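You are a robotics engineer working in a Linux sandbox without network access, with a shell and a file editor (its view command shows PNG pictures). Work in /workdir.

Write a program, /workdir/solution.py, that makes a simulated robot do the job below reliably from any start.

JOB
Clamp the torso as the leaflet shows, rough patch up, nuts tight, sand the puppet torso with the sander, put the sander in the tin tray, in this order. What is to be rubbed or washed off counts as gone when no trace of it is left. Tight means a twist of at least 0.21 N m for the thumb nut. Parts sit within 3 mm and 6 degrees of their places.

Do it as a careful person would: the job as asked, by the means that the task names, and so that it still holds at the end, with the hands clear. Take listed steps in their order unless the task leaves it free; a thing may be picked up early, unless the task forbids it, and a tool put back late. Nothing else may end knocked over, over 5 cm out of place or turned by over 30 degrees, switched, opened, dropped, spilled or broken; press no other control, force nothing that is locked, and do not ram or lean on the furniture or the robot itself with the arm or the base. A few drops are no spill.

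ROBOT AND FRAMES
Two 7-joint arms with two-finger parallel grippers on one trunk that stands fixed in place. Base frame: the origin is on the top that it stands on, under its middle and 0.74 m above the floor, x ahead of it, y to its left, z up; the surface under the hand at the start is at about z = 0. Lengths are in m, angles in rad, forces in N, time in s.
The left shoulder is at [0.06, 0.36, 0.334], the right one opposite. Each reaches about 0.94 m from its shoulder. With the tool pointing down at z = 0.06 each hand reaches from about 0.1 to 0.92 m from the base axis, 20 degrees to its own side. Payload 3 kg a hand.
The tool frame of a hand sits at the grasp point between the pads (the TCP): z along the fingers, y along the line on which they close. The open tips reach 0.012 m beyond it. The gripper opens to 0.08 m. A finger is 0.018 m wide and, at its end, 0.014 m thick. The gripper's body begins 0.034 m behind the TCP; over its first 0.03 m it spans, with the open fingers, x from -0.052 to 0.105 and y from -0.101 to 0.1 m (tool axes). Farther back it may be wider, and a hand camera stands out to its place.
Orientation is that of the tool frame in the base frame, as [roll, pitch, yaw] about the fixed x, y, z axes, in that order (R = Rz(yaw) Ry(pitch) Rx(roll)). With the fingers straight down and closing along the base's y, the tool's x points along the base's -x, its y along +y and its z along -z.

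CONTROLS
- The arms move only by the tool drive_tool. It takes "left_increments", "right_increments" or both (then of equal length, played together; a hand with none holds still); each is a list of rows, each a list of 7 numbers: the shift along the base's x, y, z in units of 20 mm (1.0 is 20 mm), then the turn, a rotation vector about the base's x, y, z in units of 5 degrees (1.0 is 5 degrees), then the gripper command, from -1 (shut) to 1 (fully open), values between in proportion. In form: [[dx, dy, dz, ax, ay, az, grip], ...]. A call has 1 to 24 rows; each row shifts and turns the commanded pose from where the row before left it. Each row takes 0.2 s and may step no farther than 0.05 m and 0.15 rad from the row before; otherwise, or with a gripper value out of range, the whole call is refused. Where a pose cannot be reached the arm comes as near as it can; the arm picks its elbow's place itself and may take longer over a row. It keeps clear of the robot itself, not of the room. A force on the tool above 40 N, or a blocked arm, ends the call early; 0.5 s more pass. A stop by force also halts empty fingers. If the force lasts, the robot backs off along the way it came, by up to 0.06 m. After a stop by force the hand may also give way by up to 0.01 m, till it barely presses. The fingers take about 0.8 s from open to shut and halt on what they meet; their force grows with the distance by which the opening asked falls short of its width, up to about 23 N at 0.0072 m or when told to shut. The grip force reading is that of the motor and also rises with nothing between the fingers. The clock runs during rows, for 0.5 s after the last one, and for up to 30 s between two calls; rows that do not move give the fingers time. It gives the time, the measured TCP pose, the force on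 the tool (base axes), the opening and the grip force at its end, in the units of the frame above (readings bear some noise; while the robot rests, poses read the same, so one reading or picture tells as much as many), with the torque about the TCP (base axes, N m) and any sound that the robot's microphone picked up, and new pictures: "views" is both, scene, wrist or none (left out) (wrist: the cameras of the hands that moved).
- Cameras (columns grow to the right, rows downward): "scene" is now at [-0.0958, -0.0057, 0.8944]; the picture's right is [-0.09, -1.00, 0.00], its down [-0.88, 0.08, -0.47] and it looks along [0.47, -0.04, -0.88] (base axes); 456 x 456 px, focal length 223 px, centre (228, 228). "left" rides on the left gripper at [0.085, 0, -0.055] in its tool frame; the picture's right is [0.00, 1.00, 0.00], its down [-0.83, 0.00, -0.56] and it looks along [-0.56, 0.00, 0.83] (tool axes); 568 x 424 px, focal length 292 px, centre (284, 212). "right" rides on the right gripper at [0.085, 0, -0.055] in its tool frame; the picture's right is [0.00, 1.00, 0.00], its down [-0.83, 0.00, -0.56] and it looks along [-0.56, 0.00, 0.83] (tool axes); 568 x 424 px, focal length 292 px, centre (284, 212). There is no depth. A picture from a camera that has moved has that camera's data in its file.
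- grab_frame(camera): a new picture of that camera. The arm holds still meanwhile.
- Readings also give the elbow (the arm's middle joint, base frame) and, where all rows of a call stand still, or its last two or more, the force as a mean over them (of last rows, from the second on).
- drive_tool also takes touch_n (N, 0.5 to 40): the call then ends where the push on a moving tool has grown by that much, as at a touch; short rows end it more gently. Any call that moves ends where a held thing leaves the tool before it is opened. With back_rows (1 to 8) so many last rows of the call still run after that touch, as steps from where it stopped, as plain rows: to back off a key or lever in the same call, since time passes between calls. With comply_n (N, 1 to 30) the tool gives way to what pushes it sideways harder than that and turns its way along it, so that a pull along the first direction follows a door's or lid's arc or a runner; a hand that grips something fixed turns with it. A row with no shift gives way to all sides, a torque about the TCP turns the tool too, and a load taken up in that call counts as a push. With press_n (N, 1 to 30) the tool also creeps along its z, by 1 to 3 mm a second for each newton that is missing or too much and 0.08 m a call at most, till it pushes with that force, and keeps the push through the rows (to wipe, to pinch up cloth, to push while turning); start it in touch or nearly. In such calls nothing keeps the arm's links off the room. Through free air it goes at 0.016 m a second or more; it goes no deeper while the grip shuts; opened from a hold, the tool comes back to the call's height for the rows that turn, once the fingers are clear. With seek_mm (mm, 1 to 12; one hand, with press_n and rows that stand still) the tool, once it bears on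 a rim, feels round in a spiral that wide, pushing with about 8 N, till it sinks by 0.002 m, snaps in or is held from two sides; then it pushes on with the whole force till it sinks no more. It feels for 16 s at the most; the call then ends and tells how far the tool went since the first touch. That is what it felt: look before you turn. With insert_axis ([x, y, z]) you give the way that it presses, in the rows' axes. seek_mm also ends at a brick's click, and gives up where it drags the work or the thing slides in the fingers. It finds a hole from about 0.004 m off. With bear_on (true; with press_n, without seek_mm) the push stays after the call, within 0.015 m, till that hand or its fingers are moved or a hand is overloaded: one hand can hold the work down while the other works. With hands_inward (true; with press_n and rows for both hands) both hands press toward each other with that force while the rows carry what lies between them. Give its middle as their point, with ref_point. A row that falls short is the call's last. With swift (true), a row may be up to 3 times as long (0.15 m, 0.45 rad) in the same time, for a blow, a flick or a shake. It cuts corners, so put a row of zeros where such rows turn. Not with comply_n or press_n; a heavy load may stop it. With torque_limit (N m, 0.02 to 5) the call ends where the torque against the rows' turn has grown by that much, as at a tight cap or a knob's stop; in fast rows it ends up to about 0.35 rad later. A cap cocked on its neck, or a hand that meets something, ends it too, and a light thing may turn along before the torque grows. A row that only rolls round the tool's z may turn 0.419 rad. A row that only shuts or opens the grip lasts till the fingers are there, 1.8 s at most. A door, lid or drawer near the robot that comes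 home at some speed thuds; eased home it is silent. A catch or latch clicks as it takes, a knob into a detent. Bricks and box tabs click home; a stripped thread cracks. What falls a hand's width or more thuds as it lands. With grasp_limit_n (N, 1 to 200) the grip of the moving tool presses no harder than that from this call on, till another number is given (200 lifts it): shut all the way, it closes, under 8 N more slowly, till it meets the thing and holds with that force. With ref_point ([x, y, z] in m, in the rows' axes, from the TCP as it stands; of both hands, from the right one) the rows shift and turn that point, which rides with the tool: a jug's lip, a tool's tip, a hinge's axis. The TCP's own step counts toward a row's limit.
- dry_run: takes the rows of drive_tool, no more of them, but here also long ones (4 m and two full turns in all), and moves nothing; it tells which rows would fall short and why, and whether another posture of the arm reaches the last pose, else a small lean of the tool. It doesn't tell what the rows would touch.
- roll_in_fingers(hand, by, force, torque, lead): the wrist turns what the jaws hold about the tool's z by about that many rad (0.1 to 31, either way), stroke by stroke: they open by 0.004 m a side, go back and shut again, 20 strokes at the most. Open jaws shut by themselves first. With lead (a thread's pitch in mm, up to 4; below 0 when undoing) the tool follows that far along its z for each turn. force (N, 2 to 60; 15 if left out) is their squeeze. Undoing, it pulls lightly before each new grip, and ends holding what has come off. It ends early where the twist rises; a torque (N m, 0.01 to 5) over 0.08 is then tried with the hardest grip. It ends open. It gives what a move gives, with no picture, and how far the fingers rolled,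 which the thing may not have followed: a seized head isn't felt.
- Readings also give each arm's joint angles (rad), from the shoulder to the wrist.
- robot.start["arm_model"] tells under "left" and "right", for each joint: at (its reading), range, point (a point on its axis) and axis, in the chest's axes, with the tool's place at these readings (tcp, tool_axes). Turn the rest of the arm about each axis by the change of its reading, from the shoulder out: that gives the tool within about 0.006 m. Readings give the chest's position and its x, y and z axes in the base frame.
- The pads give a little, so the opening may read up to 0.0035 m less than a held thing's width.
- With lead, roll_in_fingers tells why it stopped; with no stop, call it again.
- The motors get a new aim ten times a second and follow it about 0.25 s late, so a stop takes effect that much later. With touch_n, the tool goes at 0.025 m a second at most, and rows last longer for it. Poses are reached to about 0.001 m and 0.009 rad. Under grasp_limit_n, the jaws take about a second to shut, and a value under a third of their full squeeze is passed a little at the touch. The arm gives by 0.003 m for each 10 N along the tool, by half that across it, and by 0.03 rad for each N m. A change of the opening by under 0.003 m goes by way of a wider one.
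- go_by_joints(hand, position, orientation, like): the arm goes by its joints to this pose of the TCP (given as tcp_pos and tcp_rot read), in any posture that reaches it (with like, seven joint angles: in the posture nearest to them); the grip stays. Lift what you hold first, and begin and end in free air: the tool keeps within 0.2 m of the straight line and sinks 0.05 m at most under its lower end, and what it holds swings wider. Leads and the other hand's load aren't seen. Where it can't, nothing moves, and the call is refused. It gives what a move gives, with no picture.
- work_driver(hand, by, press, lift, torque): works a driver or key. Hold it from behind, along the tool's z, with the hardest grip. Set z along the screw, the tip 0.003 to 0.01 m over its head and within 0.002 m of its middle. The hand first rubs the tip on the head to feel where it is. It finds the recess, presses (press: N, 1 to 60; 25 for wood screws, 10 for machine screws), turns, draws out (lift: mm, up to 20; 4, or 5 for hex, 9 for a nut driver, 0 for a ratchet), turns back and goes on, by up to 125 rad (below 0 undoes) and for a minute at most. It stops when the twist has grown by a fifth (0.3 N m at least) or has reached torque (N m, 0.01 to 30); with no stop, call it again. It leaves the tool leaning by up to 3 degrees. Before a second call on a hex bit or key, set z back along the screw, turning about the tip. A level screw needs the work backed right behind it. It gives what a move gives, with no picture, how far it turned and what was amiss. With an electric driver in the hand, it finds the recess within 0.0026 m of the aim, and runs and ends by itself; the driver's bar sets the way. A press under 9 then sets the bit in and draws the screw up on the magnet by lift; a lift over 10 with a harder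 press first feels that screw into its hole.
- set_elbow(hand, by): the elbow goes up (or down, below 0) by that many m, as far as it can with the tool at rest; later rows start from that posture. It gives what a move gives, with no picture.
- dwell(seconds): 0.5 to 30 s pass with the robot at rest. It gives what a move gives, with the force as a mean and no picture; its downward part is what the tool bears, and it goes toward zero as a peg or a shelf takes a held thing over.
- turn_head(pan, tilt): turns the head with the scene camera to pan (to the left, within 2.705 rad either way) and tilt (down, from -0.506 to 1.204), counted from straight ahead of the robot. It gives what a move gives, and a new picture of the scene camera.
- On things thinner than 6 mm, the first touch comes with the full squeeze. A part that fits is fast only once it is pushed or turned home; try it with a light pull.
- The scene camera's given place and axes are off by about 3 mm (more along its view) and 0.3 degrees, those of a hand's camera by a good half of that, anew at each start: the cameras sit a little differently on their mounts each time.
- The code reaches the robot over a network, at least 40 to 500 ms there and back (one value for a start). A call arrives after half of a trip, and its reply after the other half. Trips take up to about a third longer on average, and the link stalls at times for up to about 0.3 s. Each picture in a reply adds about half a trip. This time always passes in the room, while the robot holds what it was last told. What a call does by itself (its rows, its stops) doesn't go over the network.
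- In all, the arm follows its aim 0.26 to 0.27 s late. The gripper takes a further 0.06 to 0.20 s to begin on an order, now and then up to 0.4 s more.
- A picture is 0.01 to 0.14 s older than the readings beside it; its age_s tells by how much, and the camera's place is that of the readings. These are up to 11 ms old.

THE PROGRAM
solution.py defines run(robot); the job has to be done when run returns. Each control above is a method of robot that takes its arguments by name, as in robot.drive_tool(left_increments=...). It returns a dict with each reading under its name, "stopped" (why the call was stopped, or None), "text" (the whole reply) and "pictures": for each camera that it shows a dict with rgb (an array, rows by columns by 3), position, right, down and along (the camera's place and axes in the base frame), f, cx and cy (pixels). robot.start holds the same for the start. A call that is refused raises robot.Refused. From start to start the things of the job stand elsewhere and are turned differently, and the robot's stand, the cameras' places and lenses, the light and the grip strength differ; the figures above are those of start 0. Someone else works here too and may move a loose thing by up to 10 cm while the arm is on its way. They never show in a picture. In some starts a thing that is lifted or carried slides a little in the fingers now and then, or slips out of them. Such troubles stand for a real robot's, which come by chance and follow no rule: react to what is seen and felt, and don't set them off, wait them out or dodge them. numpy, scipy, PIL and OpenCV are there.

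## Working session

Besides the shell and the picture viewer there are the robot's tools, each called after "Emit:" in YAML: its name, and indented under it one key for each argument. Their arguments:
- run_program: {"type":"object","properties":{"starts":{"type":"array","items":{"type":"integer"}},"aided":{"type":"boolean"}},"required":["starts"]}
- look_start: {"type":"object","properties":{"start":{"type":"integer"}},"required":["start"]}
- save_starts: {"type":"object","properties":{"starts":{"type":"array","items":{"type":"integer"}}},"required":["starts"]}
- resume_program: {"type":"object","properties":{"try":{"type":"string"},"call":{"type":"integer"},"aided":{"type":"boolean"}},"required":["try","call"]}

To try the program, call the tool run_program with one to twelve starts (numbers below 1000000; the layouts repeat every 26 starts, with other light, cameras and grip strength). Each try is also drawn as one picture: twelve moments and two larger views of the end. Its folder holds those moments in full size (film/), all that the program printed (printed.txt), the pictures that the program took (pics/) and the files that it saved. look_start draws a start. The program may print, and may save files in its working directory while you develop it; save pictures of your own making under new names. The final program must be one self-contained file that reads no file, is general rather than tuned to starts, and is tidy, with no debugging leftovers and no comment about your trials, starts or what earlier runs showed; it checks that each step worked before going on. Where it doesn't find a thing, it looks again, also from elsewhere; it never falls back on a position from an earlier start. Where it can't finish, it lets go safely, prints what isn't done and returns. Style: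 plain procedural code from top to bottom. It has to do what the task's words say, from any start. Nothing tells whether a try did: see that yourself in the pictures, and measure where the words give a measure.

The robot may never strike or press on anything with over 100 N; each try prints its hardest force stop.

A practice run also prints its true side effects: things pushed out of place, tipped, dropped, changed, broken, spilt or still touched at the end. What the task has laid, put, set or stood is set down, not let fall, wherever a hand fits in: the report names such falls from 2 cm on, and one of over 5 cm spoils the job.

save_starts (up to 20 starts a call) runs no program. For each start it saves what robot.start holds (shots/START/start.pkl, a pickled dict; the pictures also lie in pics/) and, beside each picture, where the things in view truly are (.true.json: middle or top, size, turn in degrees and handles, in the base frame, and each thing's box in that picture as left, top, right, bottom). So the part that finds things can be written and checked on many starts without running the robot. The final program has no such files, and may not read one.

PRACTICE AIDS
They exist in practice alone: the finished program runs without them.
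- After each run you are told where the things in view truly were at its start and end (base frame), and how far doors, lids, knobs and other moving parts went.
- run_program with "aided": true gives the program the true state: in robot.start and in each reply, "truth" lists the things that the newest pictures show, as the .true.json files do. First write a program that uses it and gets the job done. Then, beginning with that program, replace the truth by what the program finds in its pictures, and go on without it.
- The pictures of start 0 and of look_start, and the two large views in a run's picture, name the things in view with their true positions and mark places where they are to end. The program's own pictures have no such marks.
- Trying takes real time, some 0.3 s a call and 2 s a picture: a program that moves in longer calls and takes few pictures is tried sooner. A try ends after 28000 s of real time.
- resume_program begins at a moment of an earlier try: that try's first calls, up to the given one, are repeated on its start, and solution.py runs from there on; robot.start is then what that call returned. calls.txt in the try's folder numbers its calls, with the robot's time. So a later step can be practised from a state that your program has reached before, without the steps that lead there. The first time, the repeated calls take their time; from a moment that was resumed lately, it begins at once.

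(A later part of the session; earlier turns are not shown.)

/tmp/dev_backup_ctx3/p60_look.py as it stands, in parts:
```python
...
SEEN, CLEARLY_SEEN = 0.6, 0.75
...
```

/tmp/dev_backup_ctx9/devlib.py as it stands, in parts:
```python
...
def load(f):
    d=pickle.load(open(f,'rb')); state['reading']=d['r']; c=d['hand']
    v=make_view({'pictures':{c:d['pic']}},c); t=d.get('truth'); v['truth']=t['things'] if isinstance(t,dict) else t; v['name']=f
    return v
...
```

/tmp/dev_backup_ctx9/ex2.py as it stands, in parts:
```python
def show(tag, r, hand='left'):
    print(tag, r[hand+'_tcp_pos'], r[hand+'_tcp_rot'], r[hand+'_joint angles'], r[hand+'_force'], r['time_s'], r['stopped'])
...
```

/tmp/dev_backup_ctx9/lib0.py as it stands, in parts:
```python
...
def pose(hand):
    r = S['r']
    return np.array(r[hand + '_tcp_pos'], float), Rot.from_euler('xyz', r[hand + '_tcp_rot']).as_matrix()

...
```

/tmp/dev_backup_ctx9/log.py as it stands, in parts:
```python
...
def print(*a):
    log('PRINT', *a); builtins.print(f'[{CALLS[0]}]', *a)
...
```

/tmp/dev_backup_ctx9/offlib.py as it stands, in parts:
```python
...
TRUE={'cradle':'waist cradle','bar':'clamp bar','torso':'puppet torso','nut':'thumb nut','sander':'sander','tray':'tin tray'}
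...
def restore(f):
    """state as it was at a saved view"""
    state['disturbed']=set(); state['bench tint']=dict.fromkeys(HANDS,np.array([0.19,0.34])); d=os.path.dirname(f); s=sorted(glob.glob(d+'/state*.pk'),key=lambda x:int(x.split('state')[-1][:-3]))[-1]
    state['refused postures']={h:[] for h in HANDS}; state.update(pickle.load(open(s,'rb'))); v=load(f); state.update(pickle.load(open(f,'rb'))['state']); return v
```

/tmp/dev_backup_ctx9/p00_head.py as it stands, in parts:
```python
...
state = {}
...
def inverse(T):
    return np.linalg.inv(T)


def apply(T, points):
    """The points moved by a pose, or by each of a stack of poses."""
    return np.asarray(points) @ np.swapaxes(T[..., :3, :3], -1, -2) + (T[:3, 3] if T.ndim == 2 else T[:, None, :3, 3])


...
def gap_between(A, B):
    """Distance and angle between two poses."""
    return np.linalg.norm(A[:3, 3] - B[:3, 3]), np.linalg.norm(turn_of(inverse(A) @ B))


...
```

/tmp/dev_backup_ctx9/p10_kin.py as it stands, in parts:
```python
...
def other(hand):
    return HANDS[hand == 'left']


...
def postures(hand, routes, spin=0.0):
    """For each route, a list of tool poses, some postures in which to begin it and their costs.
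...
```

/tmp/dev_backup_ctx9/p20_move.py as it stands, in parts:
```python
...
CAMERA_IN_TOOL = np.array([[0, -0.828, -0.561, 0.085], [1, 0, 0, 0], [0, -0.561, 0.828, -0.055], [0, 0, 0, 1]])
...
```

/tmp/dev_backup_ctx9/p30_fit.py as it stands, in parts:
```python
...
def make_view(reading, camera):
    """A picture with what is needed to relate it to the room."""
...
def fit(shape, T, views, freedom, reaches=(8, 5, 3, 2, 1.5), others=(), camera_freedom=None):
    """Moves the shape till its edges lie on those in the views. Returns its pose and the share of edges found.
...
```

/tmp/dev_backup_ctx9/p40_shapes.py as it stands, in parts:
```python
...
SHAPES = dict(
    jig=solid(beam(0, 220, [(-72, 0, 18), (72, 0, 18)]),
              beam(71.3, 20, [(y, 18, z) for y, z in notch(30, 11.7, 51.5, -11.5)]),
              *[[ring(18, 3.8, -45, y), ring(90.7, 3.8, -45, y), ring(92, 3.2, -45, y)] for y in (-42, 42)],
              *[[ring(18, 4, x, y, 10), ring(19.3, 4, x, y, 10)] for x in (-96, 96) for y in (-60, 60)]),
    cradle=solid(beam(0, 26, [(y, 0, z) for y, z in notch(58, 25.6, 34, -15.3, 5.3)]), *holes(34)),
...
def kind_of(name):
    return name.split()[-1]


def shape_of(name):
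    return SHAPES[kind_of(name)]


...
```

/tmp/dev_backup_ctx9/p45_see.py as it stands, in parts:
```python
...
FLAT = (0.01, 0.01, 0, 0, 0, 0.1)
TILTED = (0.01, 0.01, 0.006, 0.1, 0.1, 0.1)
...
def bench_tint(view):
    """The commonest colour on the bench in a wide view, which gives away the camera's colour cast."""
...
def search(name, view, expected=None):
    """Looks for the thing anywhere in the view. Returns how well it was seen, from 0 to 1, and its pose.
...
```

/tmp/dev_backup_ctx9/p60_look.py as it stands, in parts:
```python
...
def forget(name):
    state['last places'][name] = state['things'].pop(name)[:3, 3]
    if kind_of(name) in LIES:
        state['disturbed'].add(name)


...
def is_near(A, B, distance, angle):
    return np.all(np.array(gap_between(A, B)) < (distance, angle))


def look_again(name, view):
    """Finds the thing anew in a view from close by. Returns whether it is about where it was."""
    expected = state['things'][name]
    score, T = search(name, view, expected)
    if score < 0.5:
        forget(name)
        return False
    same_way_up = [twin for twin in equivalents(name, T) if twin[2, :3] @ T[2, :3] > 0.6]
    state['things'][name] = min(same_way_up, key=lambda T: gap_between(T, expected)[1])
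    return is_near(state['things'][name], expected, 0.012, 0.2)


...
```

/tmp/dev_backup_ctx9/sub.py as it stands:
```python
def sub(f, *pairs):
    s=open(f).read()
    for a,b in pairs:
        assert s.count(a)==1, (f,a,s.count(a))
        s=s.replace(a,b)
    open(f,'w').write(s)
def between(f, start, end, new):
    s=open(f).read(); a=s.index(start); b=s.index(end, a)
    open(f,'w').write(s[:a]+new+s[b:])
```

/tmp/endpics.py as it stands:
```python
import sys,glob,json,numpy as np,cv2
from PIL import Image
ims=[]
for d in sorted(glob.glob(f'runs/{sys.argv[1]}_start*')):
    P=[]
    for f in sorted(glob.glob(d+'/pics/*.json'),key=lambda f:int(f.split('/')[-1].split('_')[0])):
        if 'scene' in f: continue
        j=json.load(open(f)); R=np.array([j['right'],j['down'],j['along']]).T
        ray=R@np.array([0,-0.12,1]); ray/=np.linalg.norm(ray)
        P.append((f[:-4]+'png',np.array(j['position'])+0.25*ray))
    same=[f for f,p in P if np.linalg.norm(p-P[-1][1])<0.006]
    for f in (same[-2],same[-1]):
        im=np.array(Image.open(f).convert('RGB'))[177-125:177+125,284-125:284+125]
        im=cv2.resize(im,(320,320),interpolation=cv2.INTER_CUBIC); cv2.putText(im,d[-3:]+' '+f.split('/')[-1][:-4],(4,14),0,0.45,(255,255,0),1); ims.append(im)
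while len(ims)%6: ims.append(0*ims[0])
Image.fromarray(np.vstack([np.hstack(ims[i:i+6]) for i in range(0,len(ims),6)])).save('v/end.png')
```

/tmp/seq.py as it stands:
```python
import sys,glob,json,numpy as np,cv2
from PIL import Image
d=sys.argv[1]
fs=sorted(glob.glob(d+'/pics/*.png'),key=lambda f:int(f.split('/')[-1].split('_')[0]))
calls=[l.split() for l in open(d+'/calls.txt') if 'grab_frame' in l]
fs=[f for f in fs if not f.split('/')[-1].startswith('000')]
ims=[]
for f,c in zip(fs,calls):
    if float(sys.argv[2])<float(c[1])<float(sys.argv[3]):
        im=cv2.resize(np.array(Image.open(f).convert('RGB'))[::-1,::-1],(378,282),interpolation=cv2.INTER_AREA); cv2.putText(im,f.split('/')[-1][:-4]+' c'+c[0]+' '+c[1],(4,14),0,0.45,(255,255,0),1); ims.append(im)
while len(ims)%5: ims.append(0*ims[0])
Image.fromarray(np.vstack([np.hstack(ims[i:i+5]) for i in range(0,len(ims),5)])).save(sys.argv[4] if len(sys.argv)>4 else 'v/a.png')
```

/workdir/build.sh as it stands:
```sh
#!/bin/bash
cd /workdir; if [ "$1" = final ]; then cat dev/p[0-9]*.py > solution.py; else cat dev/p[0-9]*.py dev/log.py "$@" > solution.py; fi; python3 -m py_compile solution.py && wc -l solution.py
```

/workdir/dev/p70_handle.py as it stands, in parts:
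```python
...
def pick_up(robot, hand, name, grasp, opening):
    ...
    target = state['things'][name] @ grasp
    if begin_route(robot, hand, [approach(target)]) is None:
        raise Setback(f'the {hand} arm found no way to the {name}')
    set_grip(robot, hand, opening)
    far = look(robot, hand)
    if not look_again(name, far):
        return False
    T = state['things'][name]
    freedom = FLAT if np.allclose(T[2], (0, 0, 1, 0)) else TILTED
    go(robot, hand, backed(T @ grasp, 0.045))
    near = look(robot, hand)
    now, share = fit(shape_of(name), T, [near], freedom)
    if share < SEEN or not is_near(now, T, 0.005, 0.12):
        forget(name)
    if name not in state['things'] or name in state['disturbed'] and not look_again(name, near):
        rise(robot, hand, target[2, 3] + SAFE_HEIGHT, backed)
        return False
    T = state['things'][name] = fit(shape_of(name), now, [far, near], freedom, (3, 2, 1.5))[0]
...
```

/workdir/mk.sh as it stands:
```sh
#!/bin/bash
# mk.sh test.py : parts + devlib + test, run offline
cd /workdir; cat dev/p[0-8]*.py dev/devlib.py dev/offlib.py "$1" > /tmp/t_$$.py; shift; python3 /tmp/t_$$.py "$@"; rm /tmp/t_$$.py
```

Emit:
run_program:
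  starts: [336,337,357,345,339,340,346,349,350,352,354,361]

```text
start 336: the program ran to its end; ended at 1060 s after 605 calls; force stops 0; side effects: none; picture: runs/077_start336/film.png
truly, at the start (base frame, m): waist cradle middle [0.145, -0.117, 0.017], turned 16.0 degrees; puppet torso middle [0.06, 0.172, 0.023], turned -177.0 degrees; clamp bar middle [0.434, -0.332, 0.013], turned 123.0 degrees; thumb nut middle [0.319, -0.266, 0.009], turned -37.0 degrees; thumb nut middle [0.426, -0.247, 0.009], turned -79.0 degrees; sander middle [0.223, -0.284, 0.016], turned 28.0 degrees; jig tray top [0.598, -0.333, 0.004], turned -34.0 degrees; leaflet middle [0.534, 0.05, 0.133], turned -54.0 degrees; tin tray middle [0.598, -0.333, 0.009], turned -34.0 degrees
truly, at the end (base frame, m): waist cradle middle [0.26, -0.055, 0.035], turned 125.0 degrees; puppet torso middle [0.289, -0.095, 0.052], turned -54.0 degrees; clamp bar middle [0.259, -0.055, 0.065], turned 126.0 degrees; thumb nut middle [0.294, -0.03, 0.086], turned -66.0 degrees; thumb nut middle [0.225, -0.079, 0.086], turned -130.0 degrees; sander middle [0.597, -0.332, 0.02], turned 176.0 degrees; jig tray top [0.598, -0.333, 0.004], turned -34.0 degrees
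The torso is clamped and sanded, and the sander is in the tray.

start 337: the program ran to its end; ended at 1029 s after 517 calls; force stops 0; side effects: none; picture: runs/077_start337/film.png
truly, at the start (base frame, m): waist cradle middle [0.084, -0.126, 0.017], turned -138.0 degrees; puppet torso middle [0.074, 0.166, 0.023], turned -65.0 degrees; clamp bar middle [0.337, -0.483, 0.013], turned 53.0 degrees; thumb nut middle [0.328, -0.248, 0.009], turned 113.0 degrees; thumb nut middle [0.182, -0.249, 0.009], turned 36.0 degrees; sander middle [0.407, -0.242, 0.016], turned 31.0 degrees; jig tray top [0.549, -0.39, 0.004], turned -70.0 degrees; leaflet middle [0.534, 0.05, 0.133], turned -54.0 degrees; tin tray middle [0.549, -0.39, 0.009], turned -70.0 degrees
truly, at the end (base frame, m): waist cradle middle [0.26, -0.054, 0.035], turned -54.0 degrees; puppet torso middle [0.289, -0.095, 0.052], turned -55.0 degrees; clamp bar middle [0.26, -0.054, 0.065], turned 126.0 degrees; thumb nut middle [0.294, -0.03, 0.086], turned 124.0 degrees; thumb nut middle [0.225, -0.079, 0.086], turned 124.0 degrees; sander middle [0.551, -0.391, 0.02], turned -10.0 degrees; jig tray top [0.549, -0.389, 0.004], turned -70.0 degrees
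The torso is clamped and sanded, and the sander is in the tray.

start 357: the program ran to its end; ended at 940 s after 528 calls; force stops 0; side effects: none; picture: runs/077_start357/film.png
truly, at the start (base frame, m): waist cradle middle [0.174, 0.051, 0.017], turned 98.0 degrees; puppet torso middle [0.336, 0.295, 0.023], turned -139.0 degrees; clamp bar middle [0.195, -0.287, 0.013], turned -160.0 degrees; thumb nut middle [0.113, -0.109, 0.009], turned 119.0 degrees; thumb nut middle [0.315, -0.311, 0.009], turned -72.0 degrees; sander middle [0.277, -0.163, 0.016], turned -118.0 degrees; jig tray top [0.436, -0.357, 0.004], turned -121.0 degrees; leaflet middle [0.625, -0.06, 0.133], turned -99.0 degrees; torso rest middle [0.506, 0.257, 0.014], turned -99.0 degrees; tin tray middle [0.436, -0.357, 0.009], turned -121.0 degrees
truly, at the end (base frame, m): waist cradle middle [0.357, 0.061, 0.035], turned 81.0 degrees; puppet torso middle [0.349, 0.011, 0.052], turned -100.0 degrees; clamp bar middle [0.357, 0.06, 0.065], turned -100.0 degrees; thumb nut middle [0.315, 0.067, 0.086], turned -157.0 degrees; thumb nut middle [0.398, 0.054, 0.086], turned -69.0 degrees; sander middle [0.437, -0.357, 0.02], turned -61.0 degrees; jig tray top [0.436, -0.357, 0.004], turned -121.0 degrees
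The torso is clamped and sanded, and the sander is in the tray.

start 345: the program ran to its end; ended at 1249 s after 659 calls; force stops 0; side effects: none; picture: runs/077_start345/film.png
truly, at the start (base frame, m): waist cradle middle [0.142, -0.086, 0.017], turned 8.0 degrees; puppet torso middle [0.114, 0.169, 0.031], turned -90.0 degrees; thumb nut middle [0.226, -0.213, 0.009], turned -137.0 degrees; thumb nut middle [0.242, -0.278, 0.009], turned -27.0 degrees; sander middle [0.411, -0.255, 0.016], turned -67.0 degrees; jig tray top [0.486, -0.397, 0.004], turned -23.0 degrees; leaflet middle [0.539, 0.044, 0.133], turned -53.0 degrees; tin tray middle [0.486, -0.397, 0.009], turned -23.0 degrees
truly, at the end (base frame, m): waist cradle middle [0.26, -0.055, 0.035], turned 126.0 degrees; puppet torso middle [0.289, -0.095, 0.052], turned -54.0 degrees; clamp bar middle [0.26, -0.054, 0.065], turned 126.0 degrees; thumb nut middle [0.294, -0.03, 0.086], turned 37.0 degrees; thumb nut middle [0.225, -0.079, 0.086], turned 122.0 degrees; sander middle [0.486, -0.393, 0.02], turned 157.0 degrees; jig tray top [0.486, -0.397, 0.004], turned -23.0 degrees
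The torso is clamped and sanded, and the sander is in the tray.

start 339: the program ran to its end; ended at 1049 s after 615 calls; force stops 0; side effects: none; picture: runs/077_start339/film.png
truly, at the start (base frame, m): waist cradle middle [0.078, -0.103, 0.017], turned 142.0 degrees; puppet torso middle [0.116, 0.12, 0.03], turned 175.0 degrees; clamp bar middle [0.354, -0.278, 0.013], turned 0.0 degrees; thumb nut middle [0.193, -0.181, 0.009], turned 114.0 degrees; thumb nut middle [0.119, -0.211, 0.009], turned 118.0 degrees; sander middle [0.255, -0.432, 0.016], turned -114.0 degrees; jig tray top [0.548, -0.288, 0.004], turned -68.0 degrees; leaflet middle [0.534, 0.05, 0.133], turned -54.0 degrees; tin tray middle [0.548, -0.288, 0.009], turned -68.0 degrees
truly, at the end (base frame, m): waist cradle middle [0.259, -0.055, 0.035], turned 125.0 degrees; puppet torso middle [0.289, -0.096, 0.052], turned -54.0 degrees; clamp bar middle [0.259, -0.055, 0.065], turned 126.0 degrees; thumb nut middle [0.294, -0.03, 0.086], turned -81.0 degrees; thumb nut middle [0.225, -0.079, 0.086], turned 39.0 degrees; sander middle [0.549, -0.287, 0.02], turned -158.0 degrees; jig tray top [0.549, -0.288, 0.004], turned -68.0 degrees
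Setback in "screw the second nut on": the hand met something on its way down to the second nut
The torso is clamped and sanded, and the sander is in the tray.

start 340: the program ran to its end; ended at 912 s after 516 calls; force stops 0; side effects: none; picture: runs/077_start340/film.png
truly, at the start (base frame, m): waist cradle middle [0.129, -0.072, 0.017], turned 161.0 degrees; puppet torso middle [0.239, 0.307, 0.025], turned 125.0 degrees; clamp bar middle [0.296, -0.303, 0.013], turned -118.0 degrees; thumb nut middle [0.291, -0.382, 0.009], turned 22.0 degrees; thumb nut middle [0.389, -0.209, 0.009], turned 91.0 degrees; sander middle [0.484, -0.16, 0.016], turned 51.0 degrees; jig tray top [0.465, -0.307, 0.004], turned -87.0 degrees; leaflet middle [0.534, 0.05, 0.133], turned -54.0 degrees; tin tray middle [0.465, -0.307, 0.009], turned -87.0 degrees; torso rest middle [0.211, 0.214, 0.014], turned -71.0 degrees
truly, at the end (base frame, m): waist cradle middle [0.26, -0.055, 0.035], turned 126.0 degrees; puppet torso middle [0.289, -0.095, 0.052], turned -54.0 degrees; clamp bar middle [0.26, -0.055, 0.065], turned -55.0 degrees; thumb nut middle [0.225, -0.079, 0.086], turned -29.0 degrees; thumb nut middle [0.294, -0.03, 0.086], turned 88.0 degrees; sander middle [0.465, -0.304, 0.02], turned 3.0 degrees; jig tray top [0.465, -0.307, 0.004], turned -87.0 degrees
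The torso is clamped and sanded, and the sander is in the tray.

start 346: the program ran to its end; ended at 1360 s after 687 calls; force stops 0; side effects: none; picture: runs/077_start346/film.png
truly, at the start (base frame, m): waist cradle middle [0.268, 0.01, 0.017], turned 152.0 degrees; puppet torso middle [0.574, 0.123, 0.024], turned 112.0 degrees; clamp bar middle [0.245, -0.368, 0.013], turned -40.0 degrees; thumb nut middle [0.277, -0.091, 0.009], turned 108.0 degrees; sander middle [0.34, -0.429, 0.016], turned -20.0 degrees; jig tray top [0.41, -0.57, 0.004], turned -86.0 degrees; torso rest middle [0.519, 0.047, 0.014], turned -84.0 degrees; leaflet middle [0.625, -0.272, 0.133], turned -99.0 degrees; tin tray middle [0.41, -0.57, 0.009], turned -86.0 degrees
truly, at the end (base frame, m): puppet torso middle [0.349, -0.202, 0.052], turned -99.0 degrees; clamp bar middle [0.357, -0.152, 0.065], turned -99.0 degrees; thumb nut middle [0.315, -0.145, 0.086], turned 21.0 degrees; thumb nut middle [0.398, -0.159, 0.086], turned -10.0 degrees; sander middle [0.407, -0.57, 0.02], turned -86.0 degrees; jig tray top [0.41, -0.57, 0.004], turned -86.0 degrees
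Setback in "sand the rough patch": the sander slipped out of the fingers
Setback in "sand the rough patch": the sander slipped out of the fingers
Setback in "sand the rough patch": the sander slipped out of the fingers
The torso is clamped and sanded, and the sander is in the tray.

start 349: the program ran to its end; ended at 906 s after 545 calls; force stops 0; side effects: none; picture: runs/077_start349/film.png
truly, at the start (base frame, m): waist cradle middle [0.199, 0.041, 0.017], turned -6.0 degrees; puppet torso middle [0.477, 0.324, 0.024], turned 132.0 degrees; clamp bar middle [0.319, -0.18, 0.013], turned 120.0 degrees; thumb nut middle [0.104, -0.143, 0.009], turned 83.0 degrees; thumb nut middle [0.22, -0.122, 0.009], turned -153.0 degrees; sander middle [0.444, -0.182, 0.016], turned 2.0 degrees; jig tray top [0.423, -0.372, 0.004], turned -85.0 degrees; leaflet middle [0.625, -0.059, 0.133], turned -99.0 degrees; torso rest middle [0.534, 0.28, 0.014], turned -115.0 degrees; tin tray middle [0.423, -0.372, 0.009], turned -85.0 degrees
truly, at the end (base frame, m): waist cradle middle [0.357, 0.06, 0.035], turned 81.0 degrees; puppet torso middle [0.349, 0.011, 0.052], turned -100.0 degrees; clamp bar middle [0.357, 0.06, 0.065], turned 81.0 degrees; thumb nut middle [0.315, 0.067, 0.086], turned 169.0 degrees; thumb nut middle [0.398, 0.054, 0.086], turned -160.0 degrees; sander middle [0.423, -0.372, 0.02], turned 125.0 degrees; jig tray top [0.423, -0.372, 0.004], turned -85.0 degrees
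Setback in "put the bar over the torso": the bar slipped out of the fingers
The torso is clamped and sanded, and the sander is in the tray.

start 350: the program ran to its end; ended at 1441 s after 905 calls; force stops 0; side effects: none; picture: runs/077_start350/film.png
truly, at the start (base frame, m): waist cradle middle [0.193, 0.025, 0.017], turned -51.0 degrees; puppet torso middle [0.202, 0.238, 0.032], turned 5.0 degrees; clamp bar middle [0.383, -0.278, 0.013], turned -2.0 degrees; thumb nut middle [0.324, -0.461, 0.009], turned -18.0 degrees; thumb nut middle [0.213, -0.281, 0.009], turned 176.0 degrees; sander middle [0.472, -0.15, 0.016], turned 36.0 degrees; jig tray top [0.582, -0.295, 0.004], turned -80.0 degrees; leaflet middle [0.534, 0.05, 0.133], turned -54.0 degrees; tin tray middle [0.582, -0.295, 0.009], turned -80.0 degrees; torso rest middle [0.212, 0.22, 0.014], turned -28.0 degrees
truly, at the end (base frame, m): waist cradle middle [0.26, -0.055, 0.035], turned 126.0 degrees; puppet torso middle [0.289, -0.095, 0.052], turned -55.0 degrees; clamp bar middle [0.26, -0.055, 0.065], turned -54.0 degrees; thumb nut middle [0.294, -0.03, 0.086], turned -24.0 degrees; thumb nut middle [0.225, -0.079, 0.086], turned 97.0 degrees; sander middle [0.583, -0.294, 0.02], turned 41.0 degrees; jig tray top [0.582, -0.295, 0.004], turned -80.0 degrees
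Setback in "lay the torso in the cradle": the torso slipped out of the fingers
Setback in "lay the torso in the cradle": the torso could not be taken
Setback in "lay the torso in the cradle": the torso could not be taken
The torso is clamped and sanded, and the sander is in the tray.

start 352: the program ran to its end; ended at 1117 s after 582 calls; force stops 0; side effects: none; picture: runs/077_start352/film.png
truly, at the start (base frame, m): waist cradle middle [0.137, 0.099, 0.017], turned -143.0 degrees; puppet torso middle [0.502, 0.31, 0.026], turned 70.0 degrees; clamp bar middle [0.107, -0.142, 0.013], turned -168.0 degrees; thumb nut middle [0.004, -0.192, 0.009], turned 140.0 degrees; thumb nut middle [0.175, -0.242, 0.009], turned 95.0 degrees; sander middle [0.248, -0.205, 0.016], turned 175.0 degrees; jig tray top [0.321, -0.371, 0.004], turned -87.0 degrees; leaflet middle [0.554, -0.06, 0.133], turned -99.0 degrees; torso rest middle [0.434, 0.257, 0.014], turned -99.0 degrees; tin tray middle [0.321, -0.371, 0.009], turned -87.0 degrees
truly, at the end (base frame, m): waist cradle middle [0.286, 0.061, 0.035], turned -100.0 degrees; puppet torso middle [0.278, 0.011, 0.052], turned -99.0 degrees; clamp bar middle [0.286, 0.06, 0.065], turned 81.0 degrees; thumb nut middle [0.245, 0.067, 0.086], turned 57.0 degrees; thumb nut middle [0.328, 0.054, 0.086], turned -76.0 degrees; sander middle [0.321, -0.372, 0.02], turned 153.0 degrees; jig tray top [0.321, -0.371, 0.004], turned -87.0 degrees
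The torso is clamped and sanded, and the sander is in the tray.

start 354: the program ran to its end; ended at 999 s after 545 calls; force stops 0; side effects: none; picture: runs/077_start354/film.png
truly, at the start (base frame, m): waist cradle middle [0.319, 0.099, 0.017], turned 62.0 degrees; puppet torso middle [0.475, 0.139, 0.031], turned -100.0 degrees; clamp bar middle [0.203, -0.103, 0.013], turned 31.0 degrees; sander middle [0.43, -0.357, 0.016], turned 6.0 degrees; jig tray top [0.266, -0.48, 0.004], turned -16.0 degrees; leaflet middle [0.625, -0.201, 0.133], turned -99.0 degrees; torso rest middle [0.475, 0.14, 0.014], turned -100.0 degrees; tin tray middle [0.266, -0.48, 0.009], turned -16.0 degrees
truly, at the end (base frame, m): puppet torso middle [0.349, -0.13, 0.052], turned -99.0 degrees; clamp bar middle [0.356, -0.081, 0.065], turned 81.0 degrees; thumb nut middle [0.398, -0.088, 0.086], turned 86.0 degrees; thumb nut middle [0.315, -0.074, 0.086], turned -81.0 degrees; sander middle [0.267, -0.478, 0.02], turned 163.0 degrees
The torso is clamped and sanded, and the sander is in the tray.

start 361: the program ran to its end; ended at 936 s after 552 calls; force stops 0; side effects: none; picture: runs/077_start361/film.png
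truly, at the start (base frame, m): waist cradle middle [0.155, 0.06, 0.017], turned 126.0 degrees; puppet torso middle [0.158, 0.177, 0.028], turned 17.0 degrees; clamp bar middle [0.285, -0.311, 0.013], turned -42.0 degrees; thumb nut middle [0.375, -0.251, 0.009], turned 122.0 degrees; thumb nut middle [0.347, -0.435, 0.009], turned -36.0 degrees; sander middle [0.158, -0.175, 0.016], turned -80.0 degrees; jig tray top [0.598, -0.297, 0.004], turned -31.0 degrees; leaflet middle [0.551, 0.029, 0.133], turned -55.0 degrees; tin tray middle [0.598, -0.297, 0.009], turned -31.0 degrees; torso rest middle [0.195, 0.217, 0.014], turned -46.0 degrees
truly, at the end (base frame, m): waist cradle middle [0.26, -0.055, 0.035], turned 126.0 degrees; puppet torso middle [0.289, -0.095, 0.052], turned -55.0 degrees; clamp bar middle [0.26, -0.055, 0.065], turned -54.0 degrees; thumb nut middle [0.294, -0.03, 0.086], turned 94.0 degrees; thumb nut middle [0.225, -0.079, 0.086], turned -116.0 degrees; sander middle [0.6, -0.298, 0.02], turned 178.0 degrees; jig tray top [0.598, -0.297, 0.004], turned -31.0 degrees
The torso is clamped and sanded, and the sander is in the tray.
```

```bash
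cd /workdir && python3 /tmp/endpics.py 077 && python3 /tmp/seq.py runs/077_start350 150 330 && grep -c grab runs/077_start350/calls.txt
```

```text
152
```

View /workdir/v/end.png

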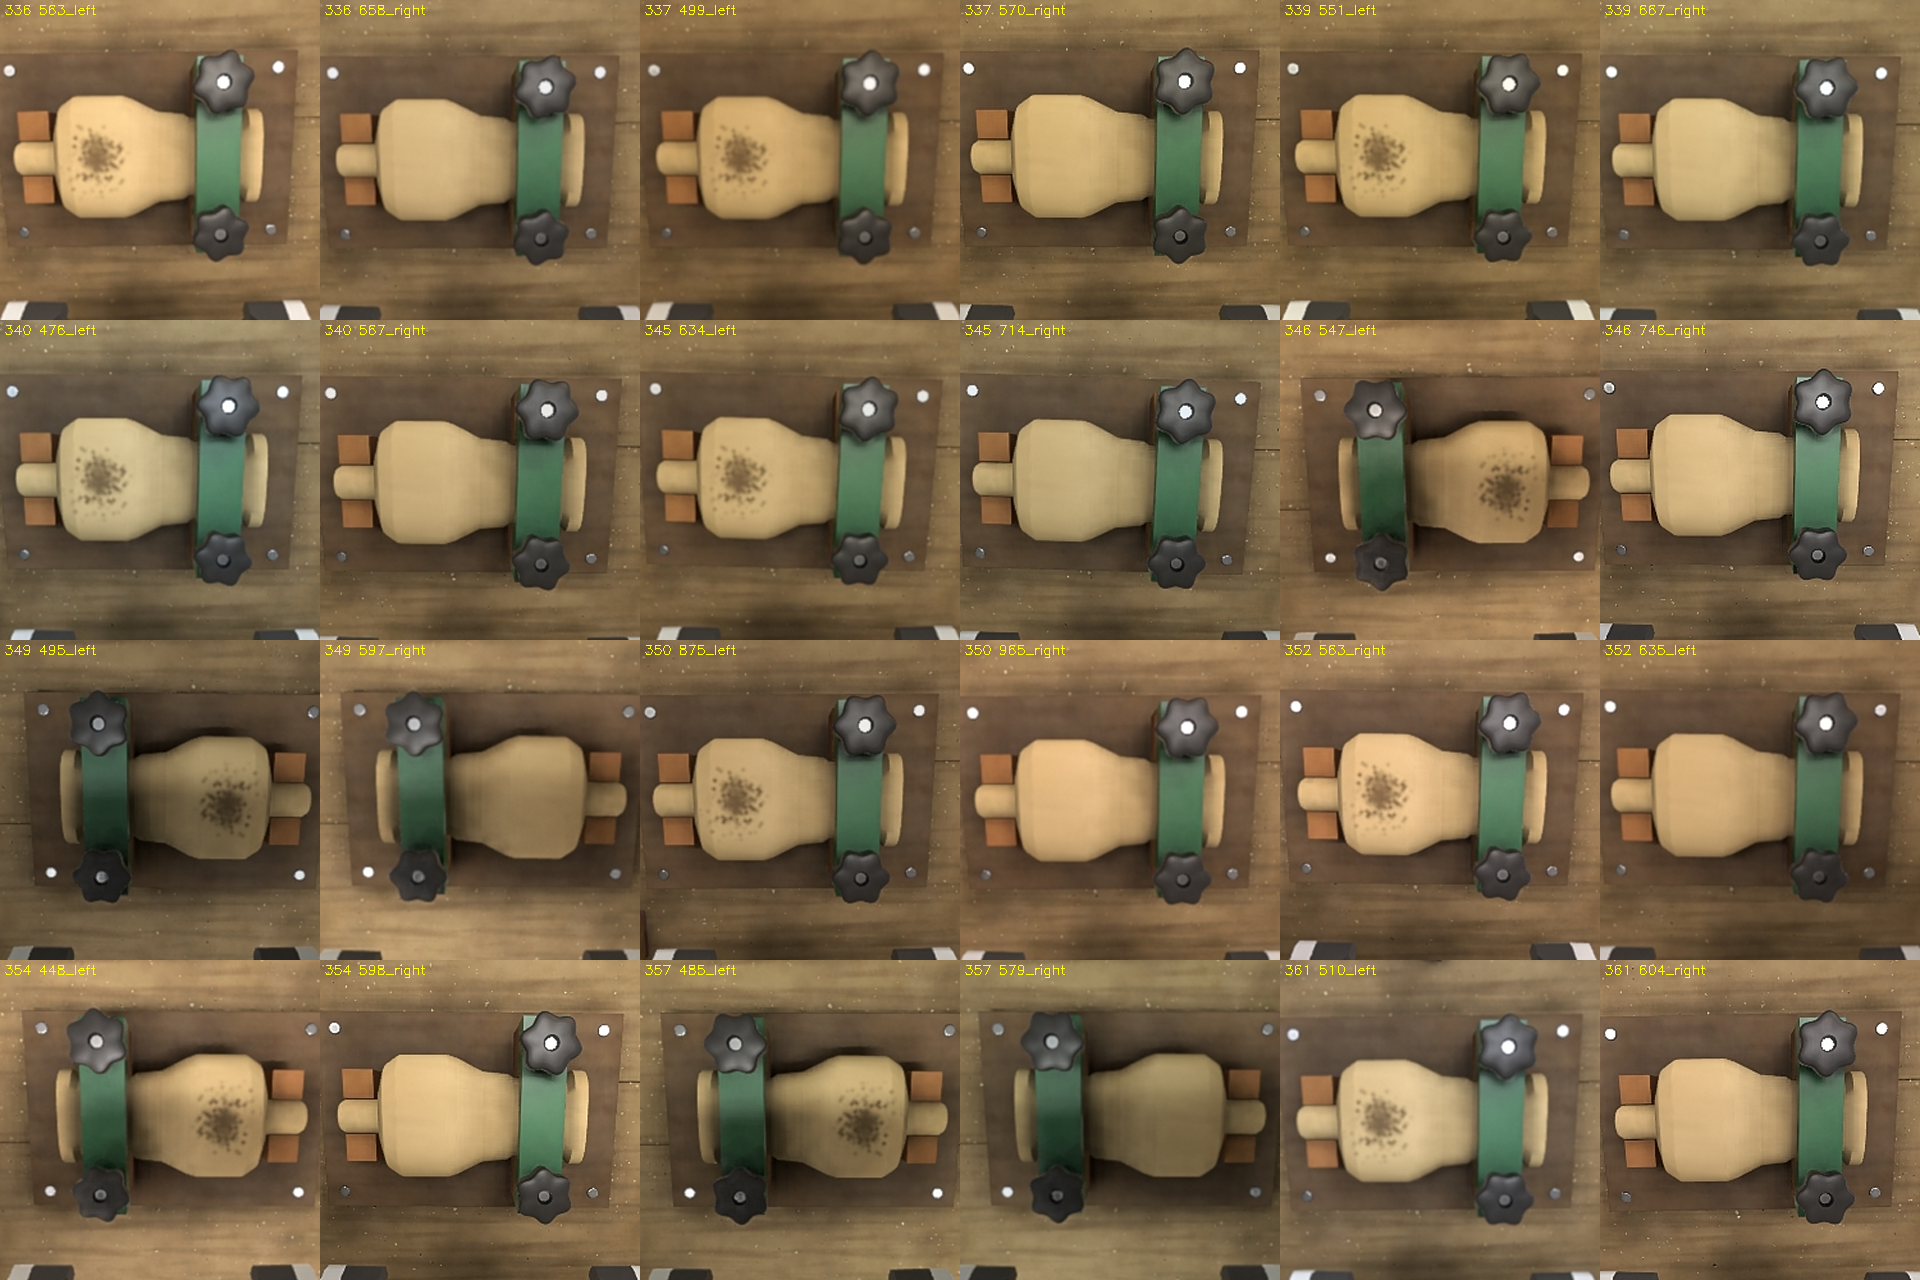

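View /workdir/v/a.png

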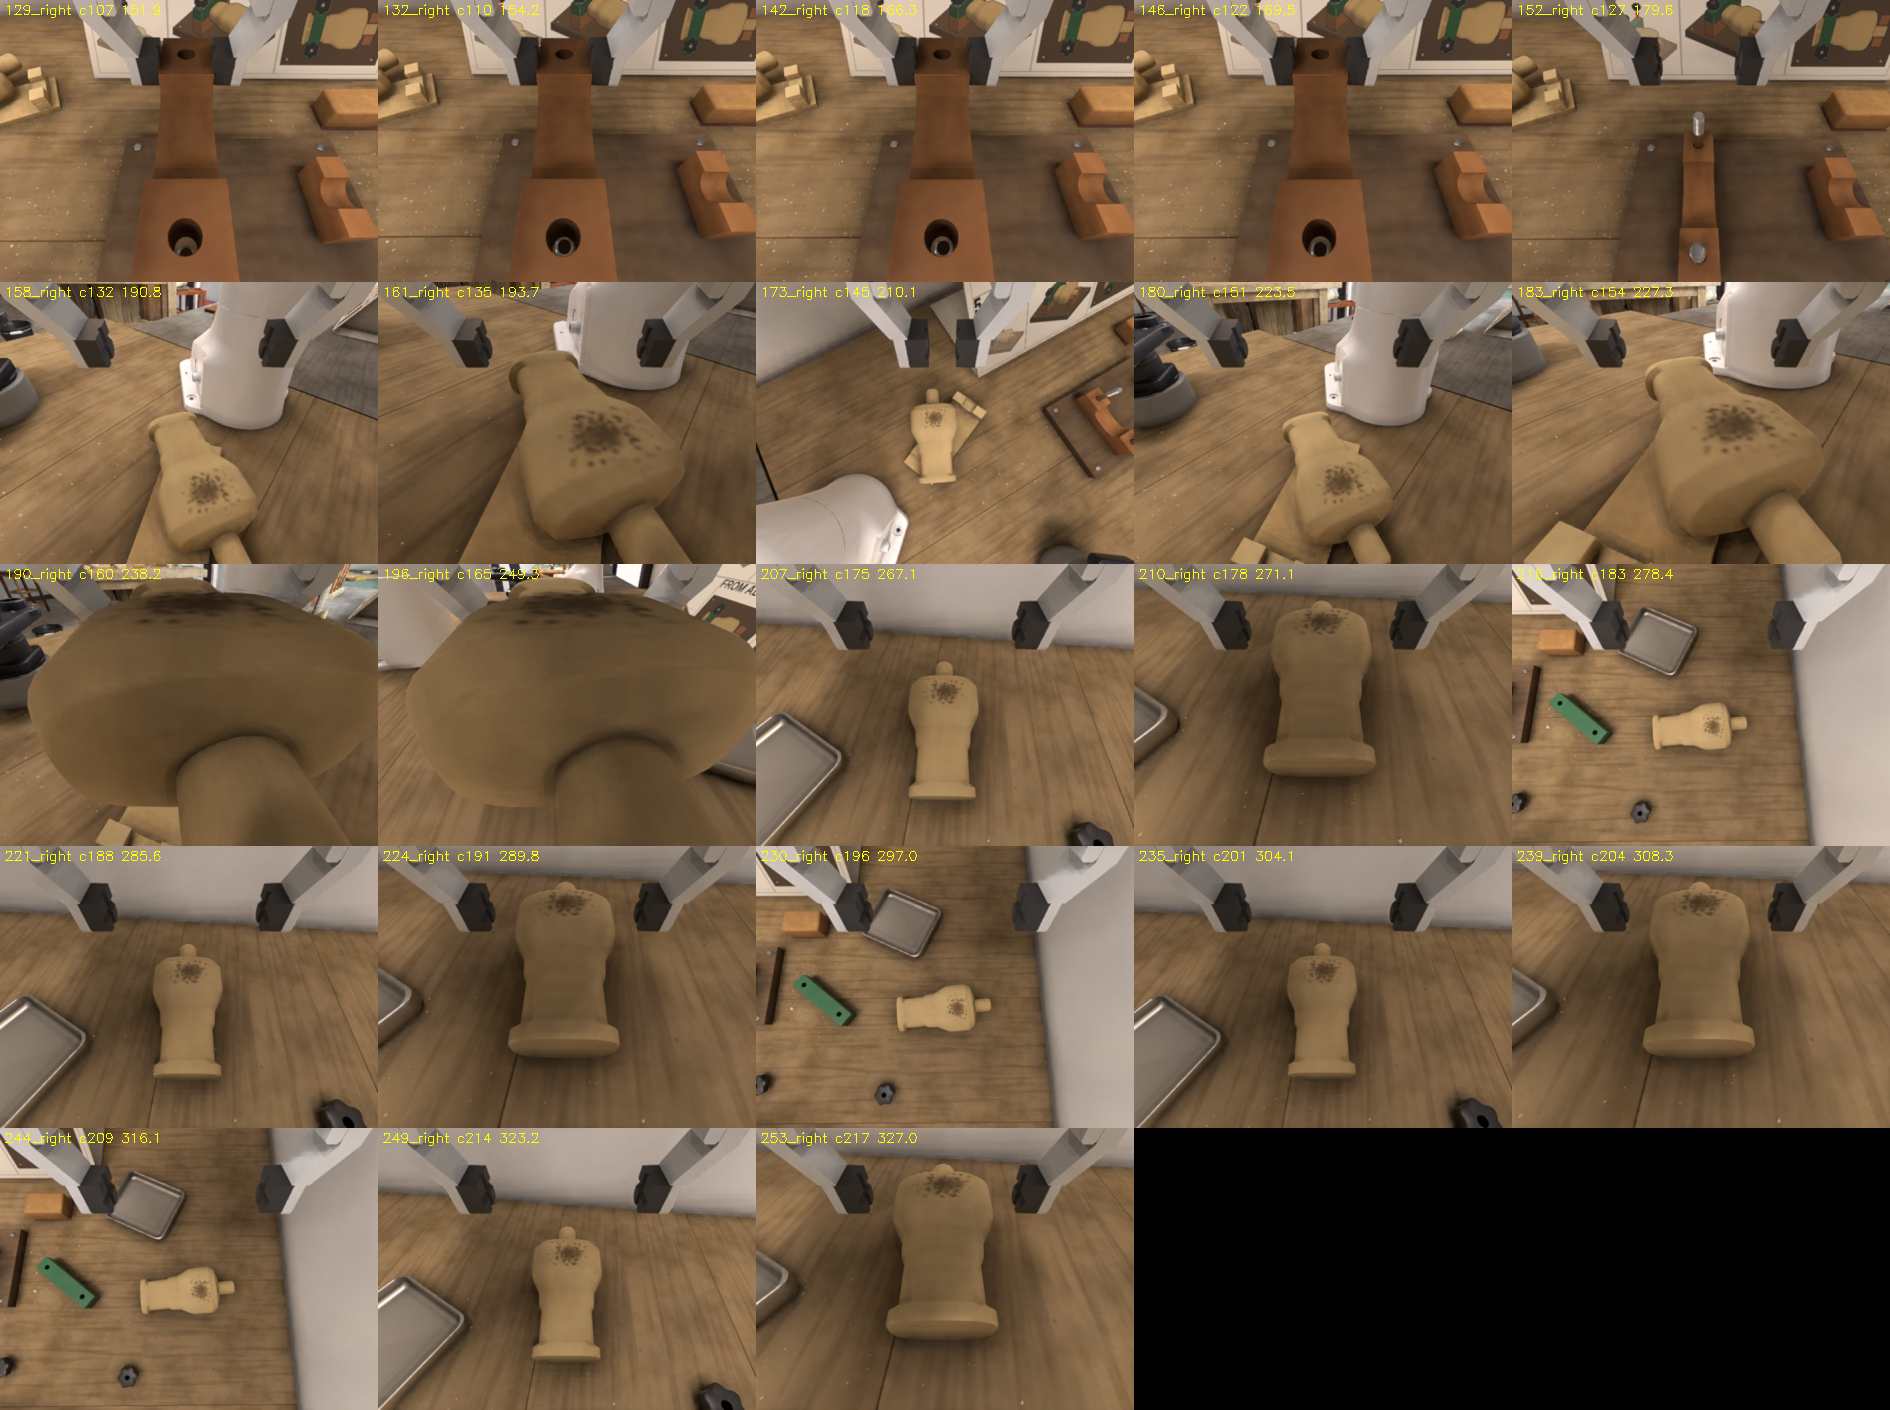

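```bash
cd /workdir && cat > dev/t77.py <<'E'
v=restore('runs/072_start90/v030.pkl')
state['camera_error']={c:np.eye(4) for c in ('left','right','scene')}
def pic(n,h='right',d='runs/077_start350',gap=0.076):
    j=json.load(open(f'{d}/pics/{n}_{h}.json'))
    C=pose(j['position']); C[:3,:3]=Rotation.from_matrix(np.stack([j['right'],j['down'],j['along']],1)).as_matrix()
    tool=C@inverse(CAMERA_IN_TOOL); tool[:3,:3]=Rotation.from_matrix(tool[:3,:3]).as_matrix()
    q,c=postures(h,[[tool]])
    state['reading']={**state['reading'],h+'_tcp_pos':tool[:3,3],h+'_tcp_rot':Rotation.from_matrix(tool[:3,:3]).as_euler('xyz'),h+'_finger_gap':gap,h+'_joint angles':q[0,c[0].argmin()],other(h)+'_joint angles':state['resting'][other(h)]}
    return make_view({'pictures':{h:{**j,'rgb':np.array(Image.open(f'{d}/pics/{n}_{h}.png').convert('RGB'))}}},h)
state['held']={}; state['disturbed']={'torso'}; state['things']={'jig':state['things']['jig']}
state['bench tint']['right']=bench_tint(pic(216))
for w,f,n in ((216,221,224),(230,235,239),(244,249,253)):
    s,T=search('torso',pic(w)); state['things']['torso']=T
    s2,T=search('torso',pic(f),T); state['things']['torso']=T
    near=pic(n); now,share=fit(SHAPES['torso'],T,[near],TILTED); s3,T3=search('torso',near,T)
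    print(round(s,2),round(s2,2),show(T),'near share',round(share,2),np.round(gap_between(now,T),4),'search',round(s3,2),np.round(gap_between(T3,T),4))
E
./mk.sh dev/t77.py
```

```text
0.95 0.85 [ 494.3185 -460.5172   22.1618] rot [ -0.9715  -3.0847 -48.5013] near share 0.9 [0.0007 0.0108] search 0.33 [0.0007 0.0107]
0.96 0.88 [ 494.6339 -460.3985   22.1184] rot [ -1.1888  -3.1992 -48.4815] near share 0.89 [0.0007 0.0074] search 0.26 [0.0007 0.0075]
0.97 0.9 [ 494.3967 -460.55     21.9383] rot [ -1.2938  -3.157  -48.5338] near share 0.89 [0.0008 0.0063] search 0.33 [0.0008 0.0064]
```

```bash
cd /workdir && python3 - <<'E'
exec(open('dev/sub.py').read())
sub('dev/p60_look.py',('''def look_again(name, view):
    """Finds the thing anew in a view from close by. Returns whether it is about where it was."""
''','''def freedom_of(T):
    return FLAT if np.allclose(T[2], (0, 0, 1, 0)) else TILTED


def look_again(name, view):
    """Finds the thing anew in a view from close by. Returns whether it is about where it was.

    Where the hand's shadow hides its colour, clear edges will do.
    """
'''),("""    if score < 0.5:
        forget(name)
        return False
    same_way_up""","""    if score < 0.5:
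        T, share = fit(shape_of(name), expected, [view], freedom_of(expected))
        if share < CLEARLY_SEEN or not is_near(T, expected, 0.005, 0.12):
            forget(name)
            return False
    same_way_up"""))
sub('dev/p70_handle.py',("    freedom = FLAT if np.allclose(T[2], (0, 0, 1, 0)) else TILTED\n","    freedom = freedom_of(T)\n"))
E
cat >> dev/t77.py <<'E'
    print('look_again',look_again('torso',near))
import re
for d in sorted(glob.glob('runs/0[5-7]*_start*')):
    if not os.path.exists(d+'/log.txt'): continue
    last=None
    for l in open(d+'/log.txt'):
        m=re.search(r'\] (v\d+) ',l)
        if m: last=m[1]
        m=re.search(r'\] search ([a-z ]+) (-?[\d.]+) .*err',l)
        if m and float(m[2])<0.5 and m[1]!='tray' and os.path.exists(f'{d}/{last}.pkl'):
            v=restore(f'{d}/{last}.pkl'); name=m[1]
            if name not in state['things']: continue
            E=state['things'][name]; T,share=fit(shape_of(name),E,[v],freedom_of(E))
            c=apply(E,(shape_of(name)['vertices'].min(0)+shape_of(name)['vertices'].max(0))/2)
            off=min(np.linalg.norm(t['centre']-c) for t in v['truth'] if t['name']==TRUE[kind_of(name)])
            print(d,last,name,m[2],'share',round(share,2),'near',is_near(T,E,0.005,0.12),'true offset',round(off*1000),'ACCEPT'*bool(share>=0.75 and is_near(T,E,0.005,0.12)))
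E
./mk.sh dev/t77.py | tail -50
```

```text
0.95 0.85 [ 494.3185 -460.5172   22.1618] rot [ -0.9715  -3.0847 -48.5013] near share 0.9 [0.0007 0.0108] search 0.33 [0.0007 0.0107]
look_again True
0.95 0.87 [ 494.622  -460.3881   22.1383] rot [ -1.1801  -3.1837 -48.4823] near share 0.89 [0.0007 0.0077] search 0.43 [0.0007 0.0079]
look_again True
0.97 0.9 [ 494.4231 -460.5819   21.8892] rot [ -1.2618  -3.2269 -48.5279] near share 0.89 [0.0008 0.0058] search 0.37 [0.0007 0.0058]
look_again True
runs/050_start16 v117 sander 0.49 share 0.49 near True true offset 9 
runs/050_start16 v127 sander 0.47 share 0.46 near True true offset 8 
runs/050_start16 v137 sander 0.49 share 0.5 near True true offset 12 
runs/050_start16 v143 sander 0.49 share 0.43 near False true offset 9 
runs/050_start16 v149 sander 0.48 share 0.39 near True true offset 8 
runs/050_start16 v189 sander 0.49 share 0.33 near True true offset 12 
runs/050_start16 v211 sander 0.48 share 0.44 near True true offset 8 
runs/050_start16 v222 sander 0.49 share 0.45 near True true offset 7 
runs/050_start16 v233 sander 0.44 share 0.37 near True true offset 15 
runs/050_start16 v262 sander 0.49 share 0.49 near True true offset 9 
runs/050_start16 v268 sander 0.49 share 0.45 near True true offset 9 
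runs/050_start16 v278 sander 0.49 share 0.44 near True true offset 7 
runs/050_start16 v284 sander 0.46 share 0.35 near True true offset 7 
runs/050_start16 v293 sander 0.49 share 0.49 near True true offset 10 
runs/050_start16 v299 sander 0.49 share 0.46 near False true offset 9 
runs/050_start16 v311 sander 0.49 share 0.47 near True true offset 9 
runs/050_start16 v319 sander 0.48 share 0.45 near True true offset 7 
runs/050_start16 v332 sander 0.48 share 0.33 near True true offset 15 
runs/050_start16 v338 sander 0.46 share 0.46 near True true offset 9 
runs/050_start16 v349 sander 0.49 share 0.49 near True true offset 9 
runs/050_start16 v372 sander 0.44 share 0.25 near True true offset 7 
runs/050_start16 v381 sander 0.48 share 0.43 near True true offset 7 
runs/053_start0 v013 torso 0.45 share 0.98 near False true offset 4 
runs/059_start49 v024 torso 0.38 share 0.87 near True true offset 1 ACCEPT
runs/060_start59 v024 torso 0.46 share 0.95 near True true offset 2 ACCEPT
runs/060_start59 v027 torso 0.45 share 0.95 near True true offset 1 ACCEPT
```

```bash
cd /workdir && ./build.sh final && cp solution.py /tmp/final_v5.py && diff /tmp/final_v4.py solution.py
```

```text
1799 solution.py
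1168a1169,1172
> def freedom_of(T):
>     return FLAT if np.allclose(T[2], (0, 0, 1, 0)) else TILTED
> 
> 
1170c1174,1177
<     """Finds the thing anew in a view from close by. Returns whether it is about where it was."""
---
>     """Finds the thing anew in a view from close by. Returns whether it is about where it was.
> 
>     Where the hand's shadow hides its colour, clear edges will do.
>     """
1174,1175c1181,1184
<         forget(name)
<         return False
---
>         T, share = fit(shape_of(name), expected, [view], freedom_of(expected))
>         if share < CLEARLY_SEEN or not is_near(T, expected, 0.005, 0.12):
>             forget(name)
>             return False
1245c1254
<     freedom = FLAT if np.allclose(T[2], (0, 0, 1, 0)) else TILTED
---
>     freedom = freedom_of(T)
```

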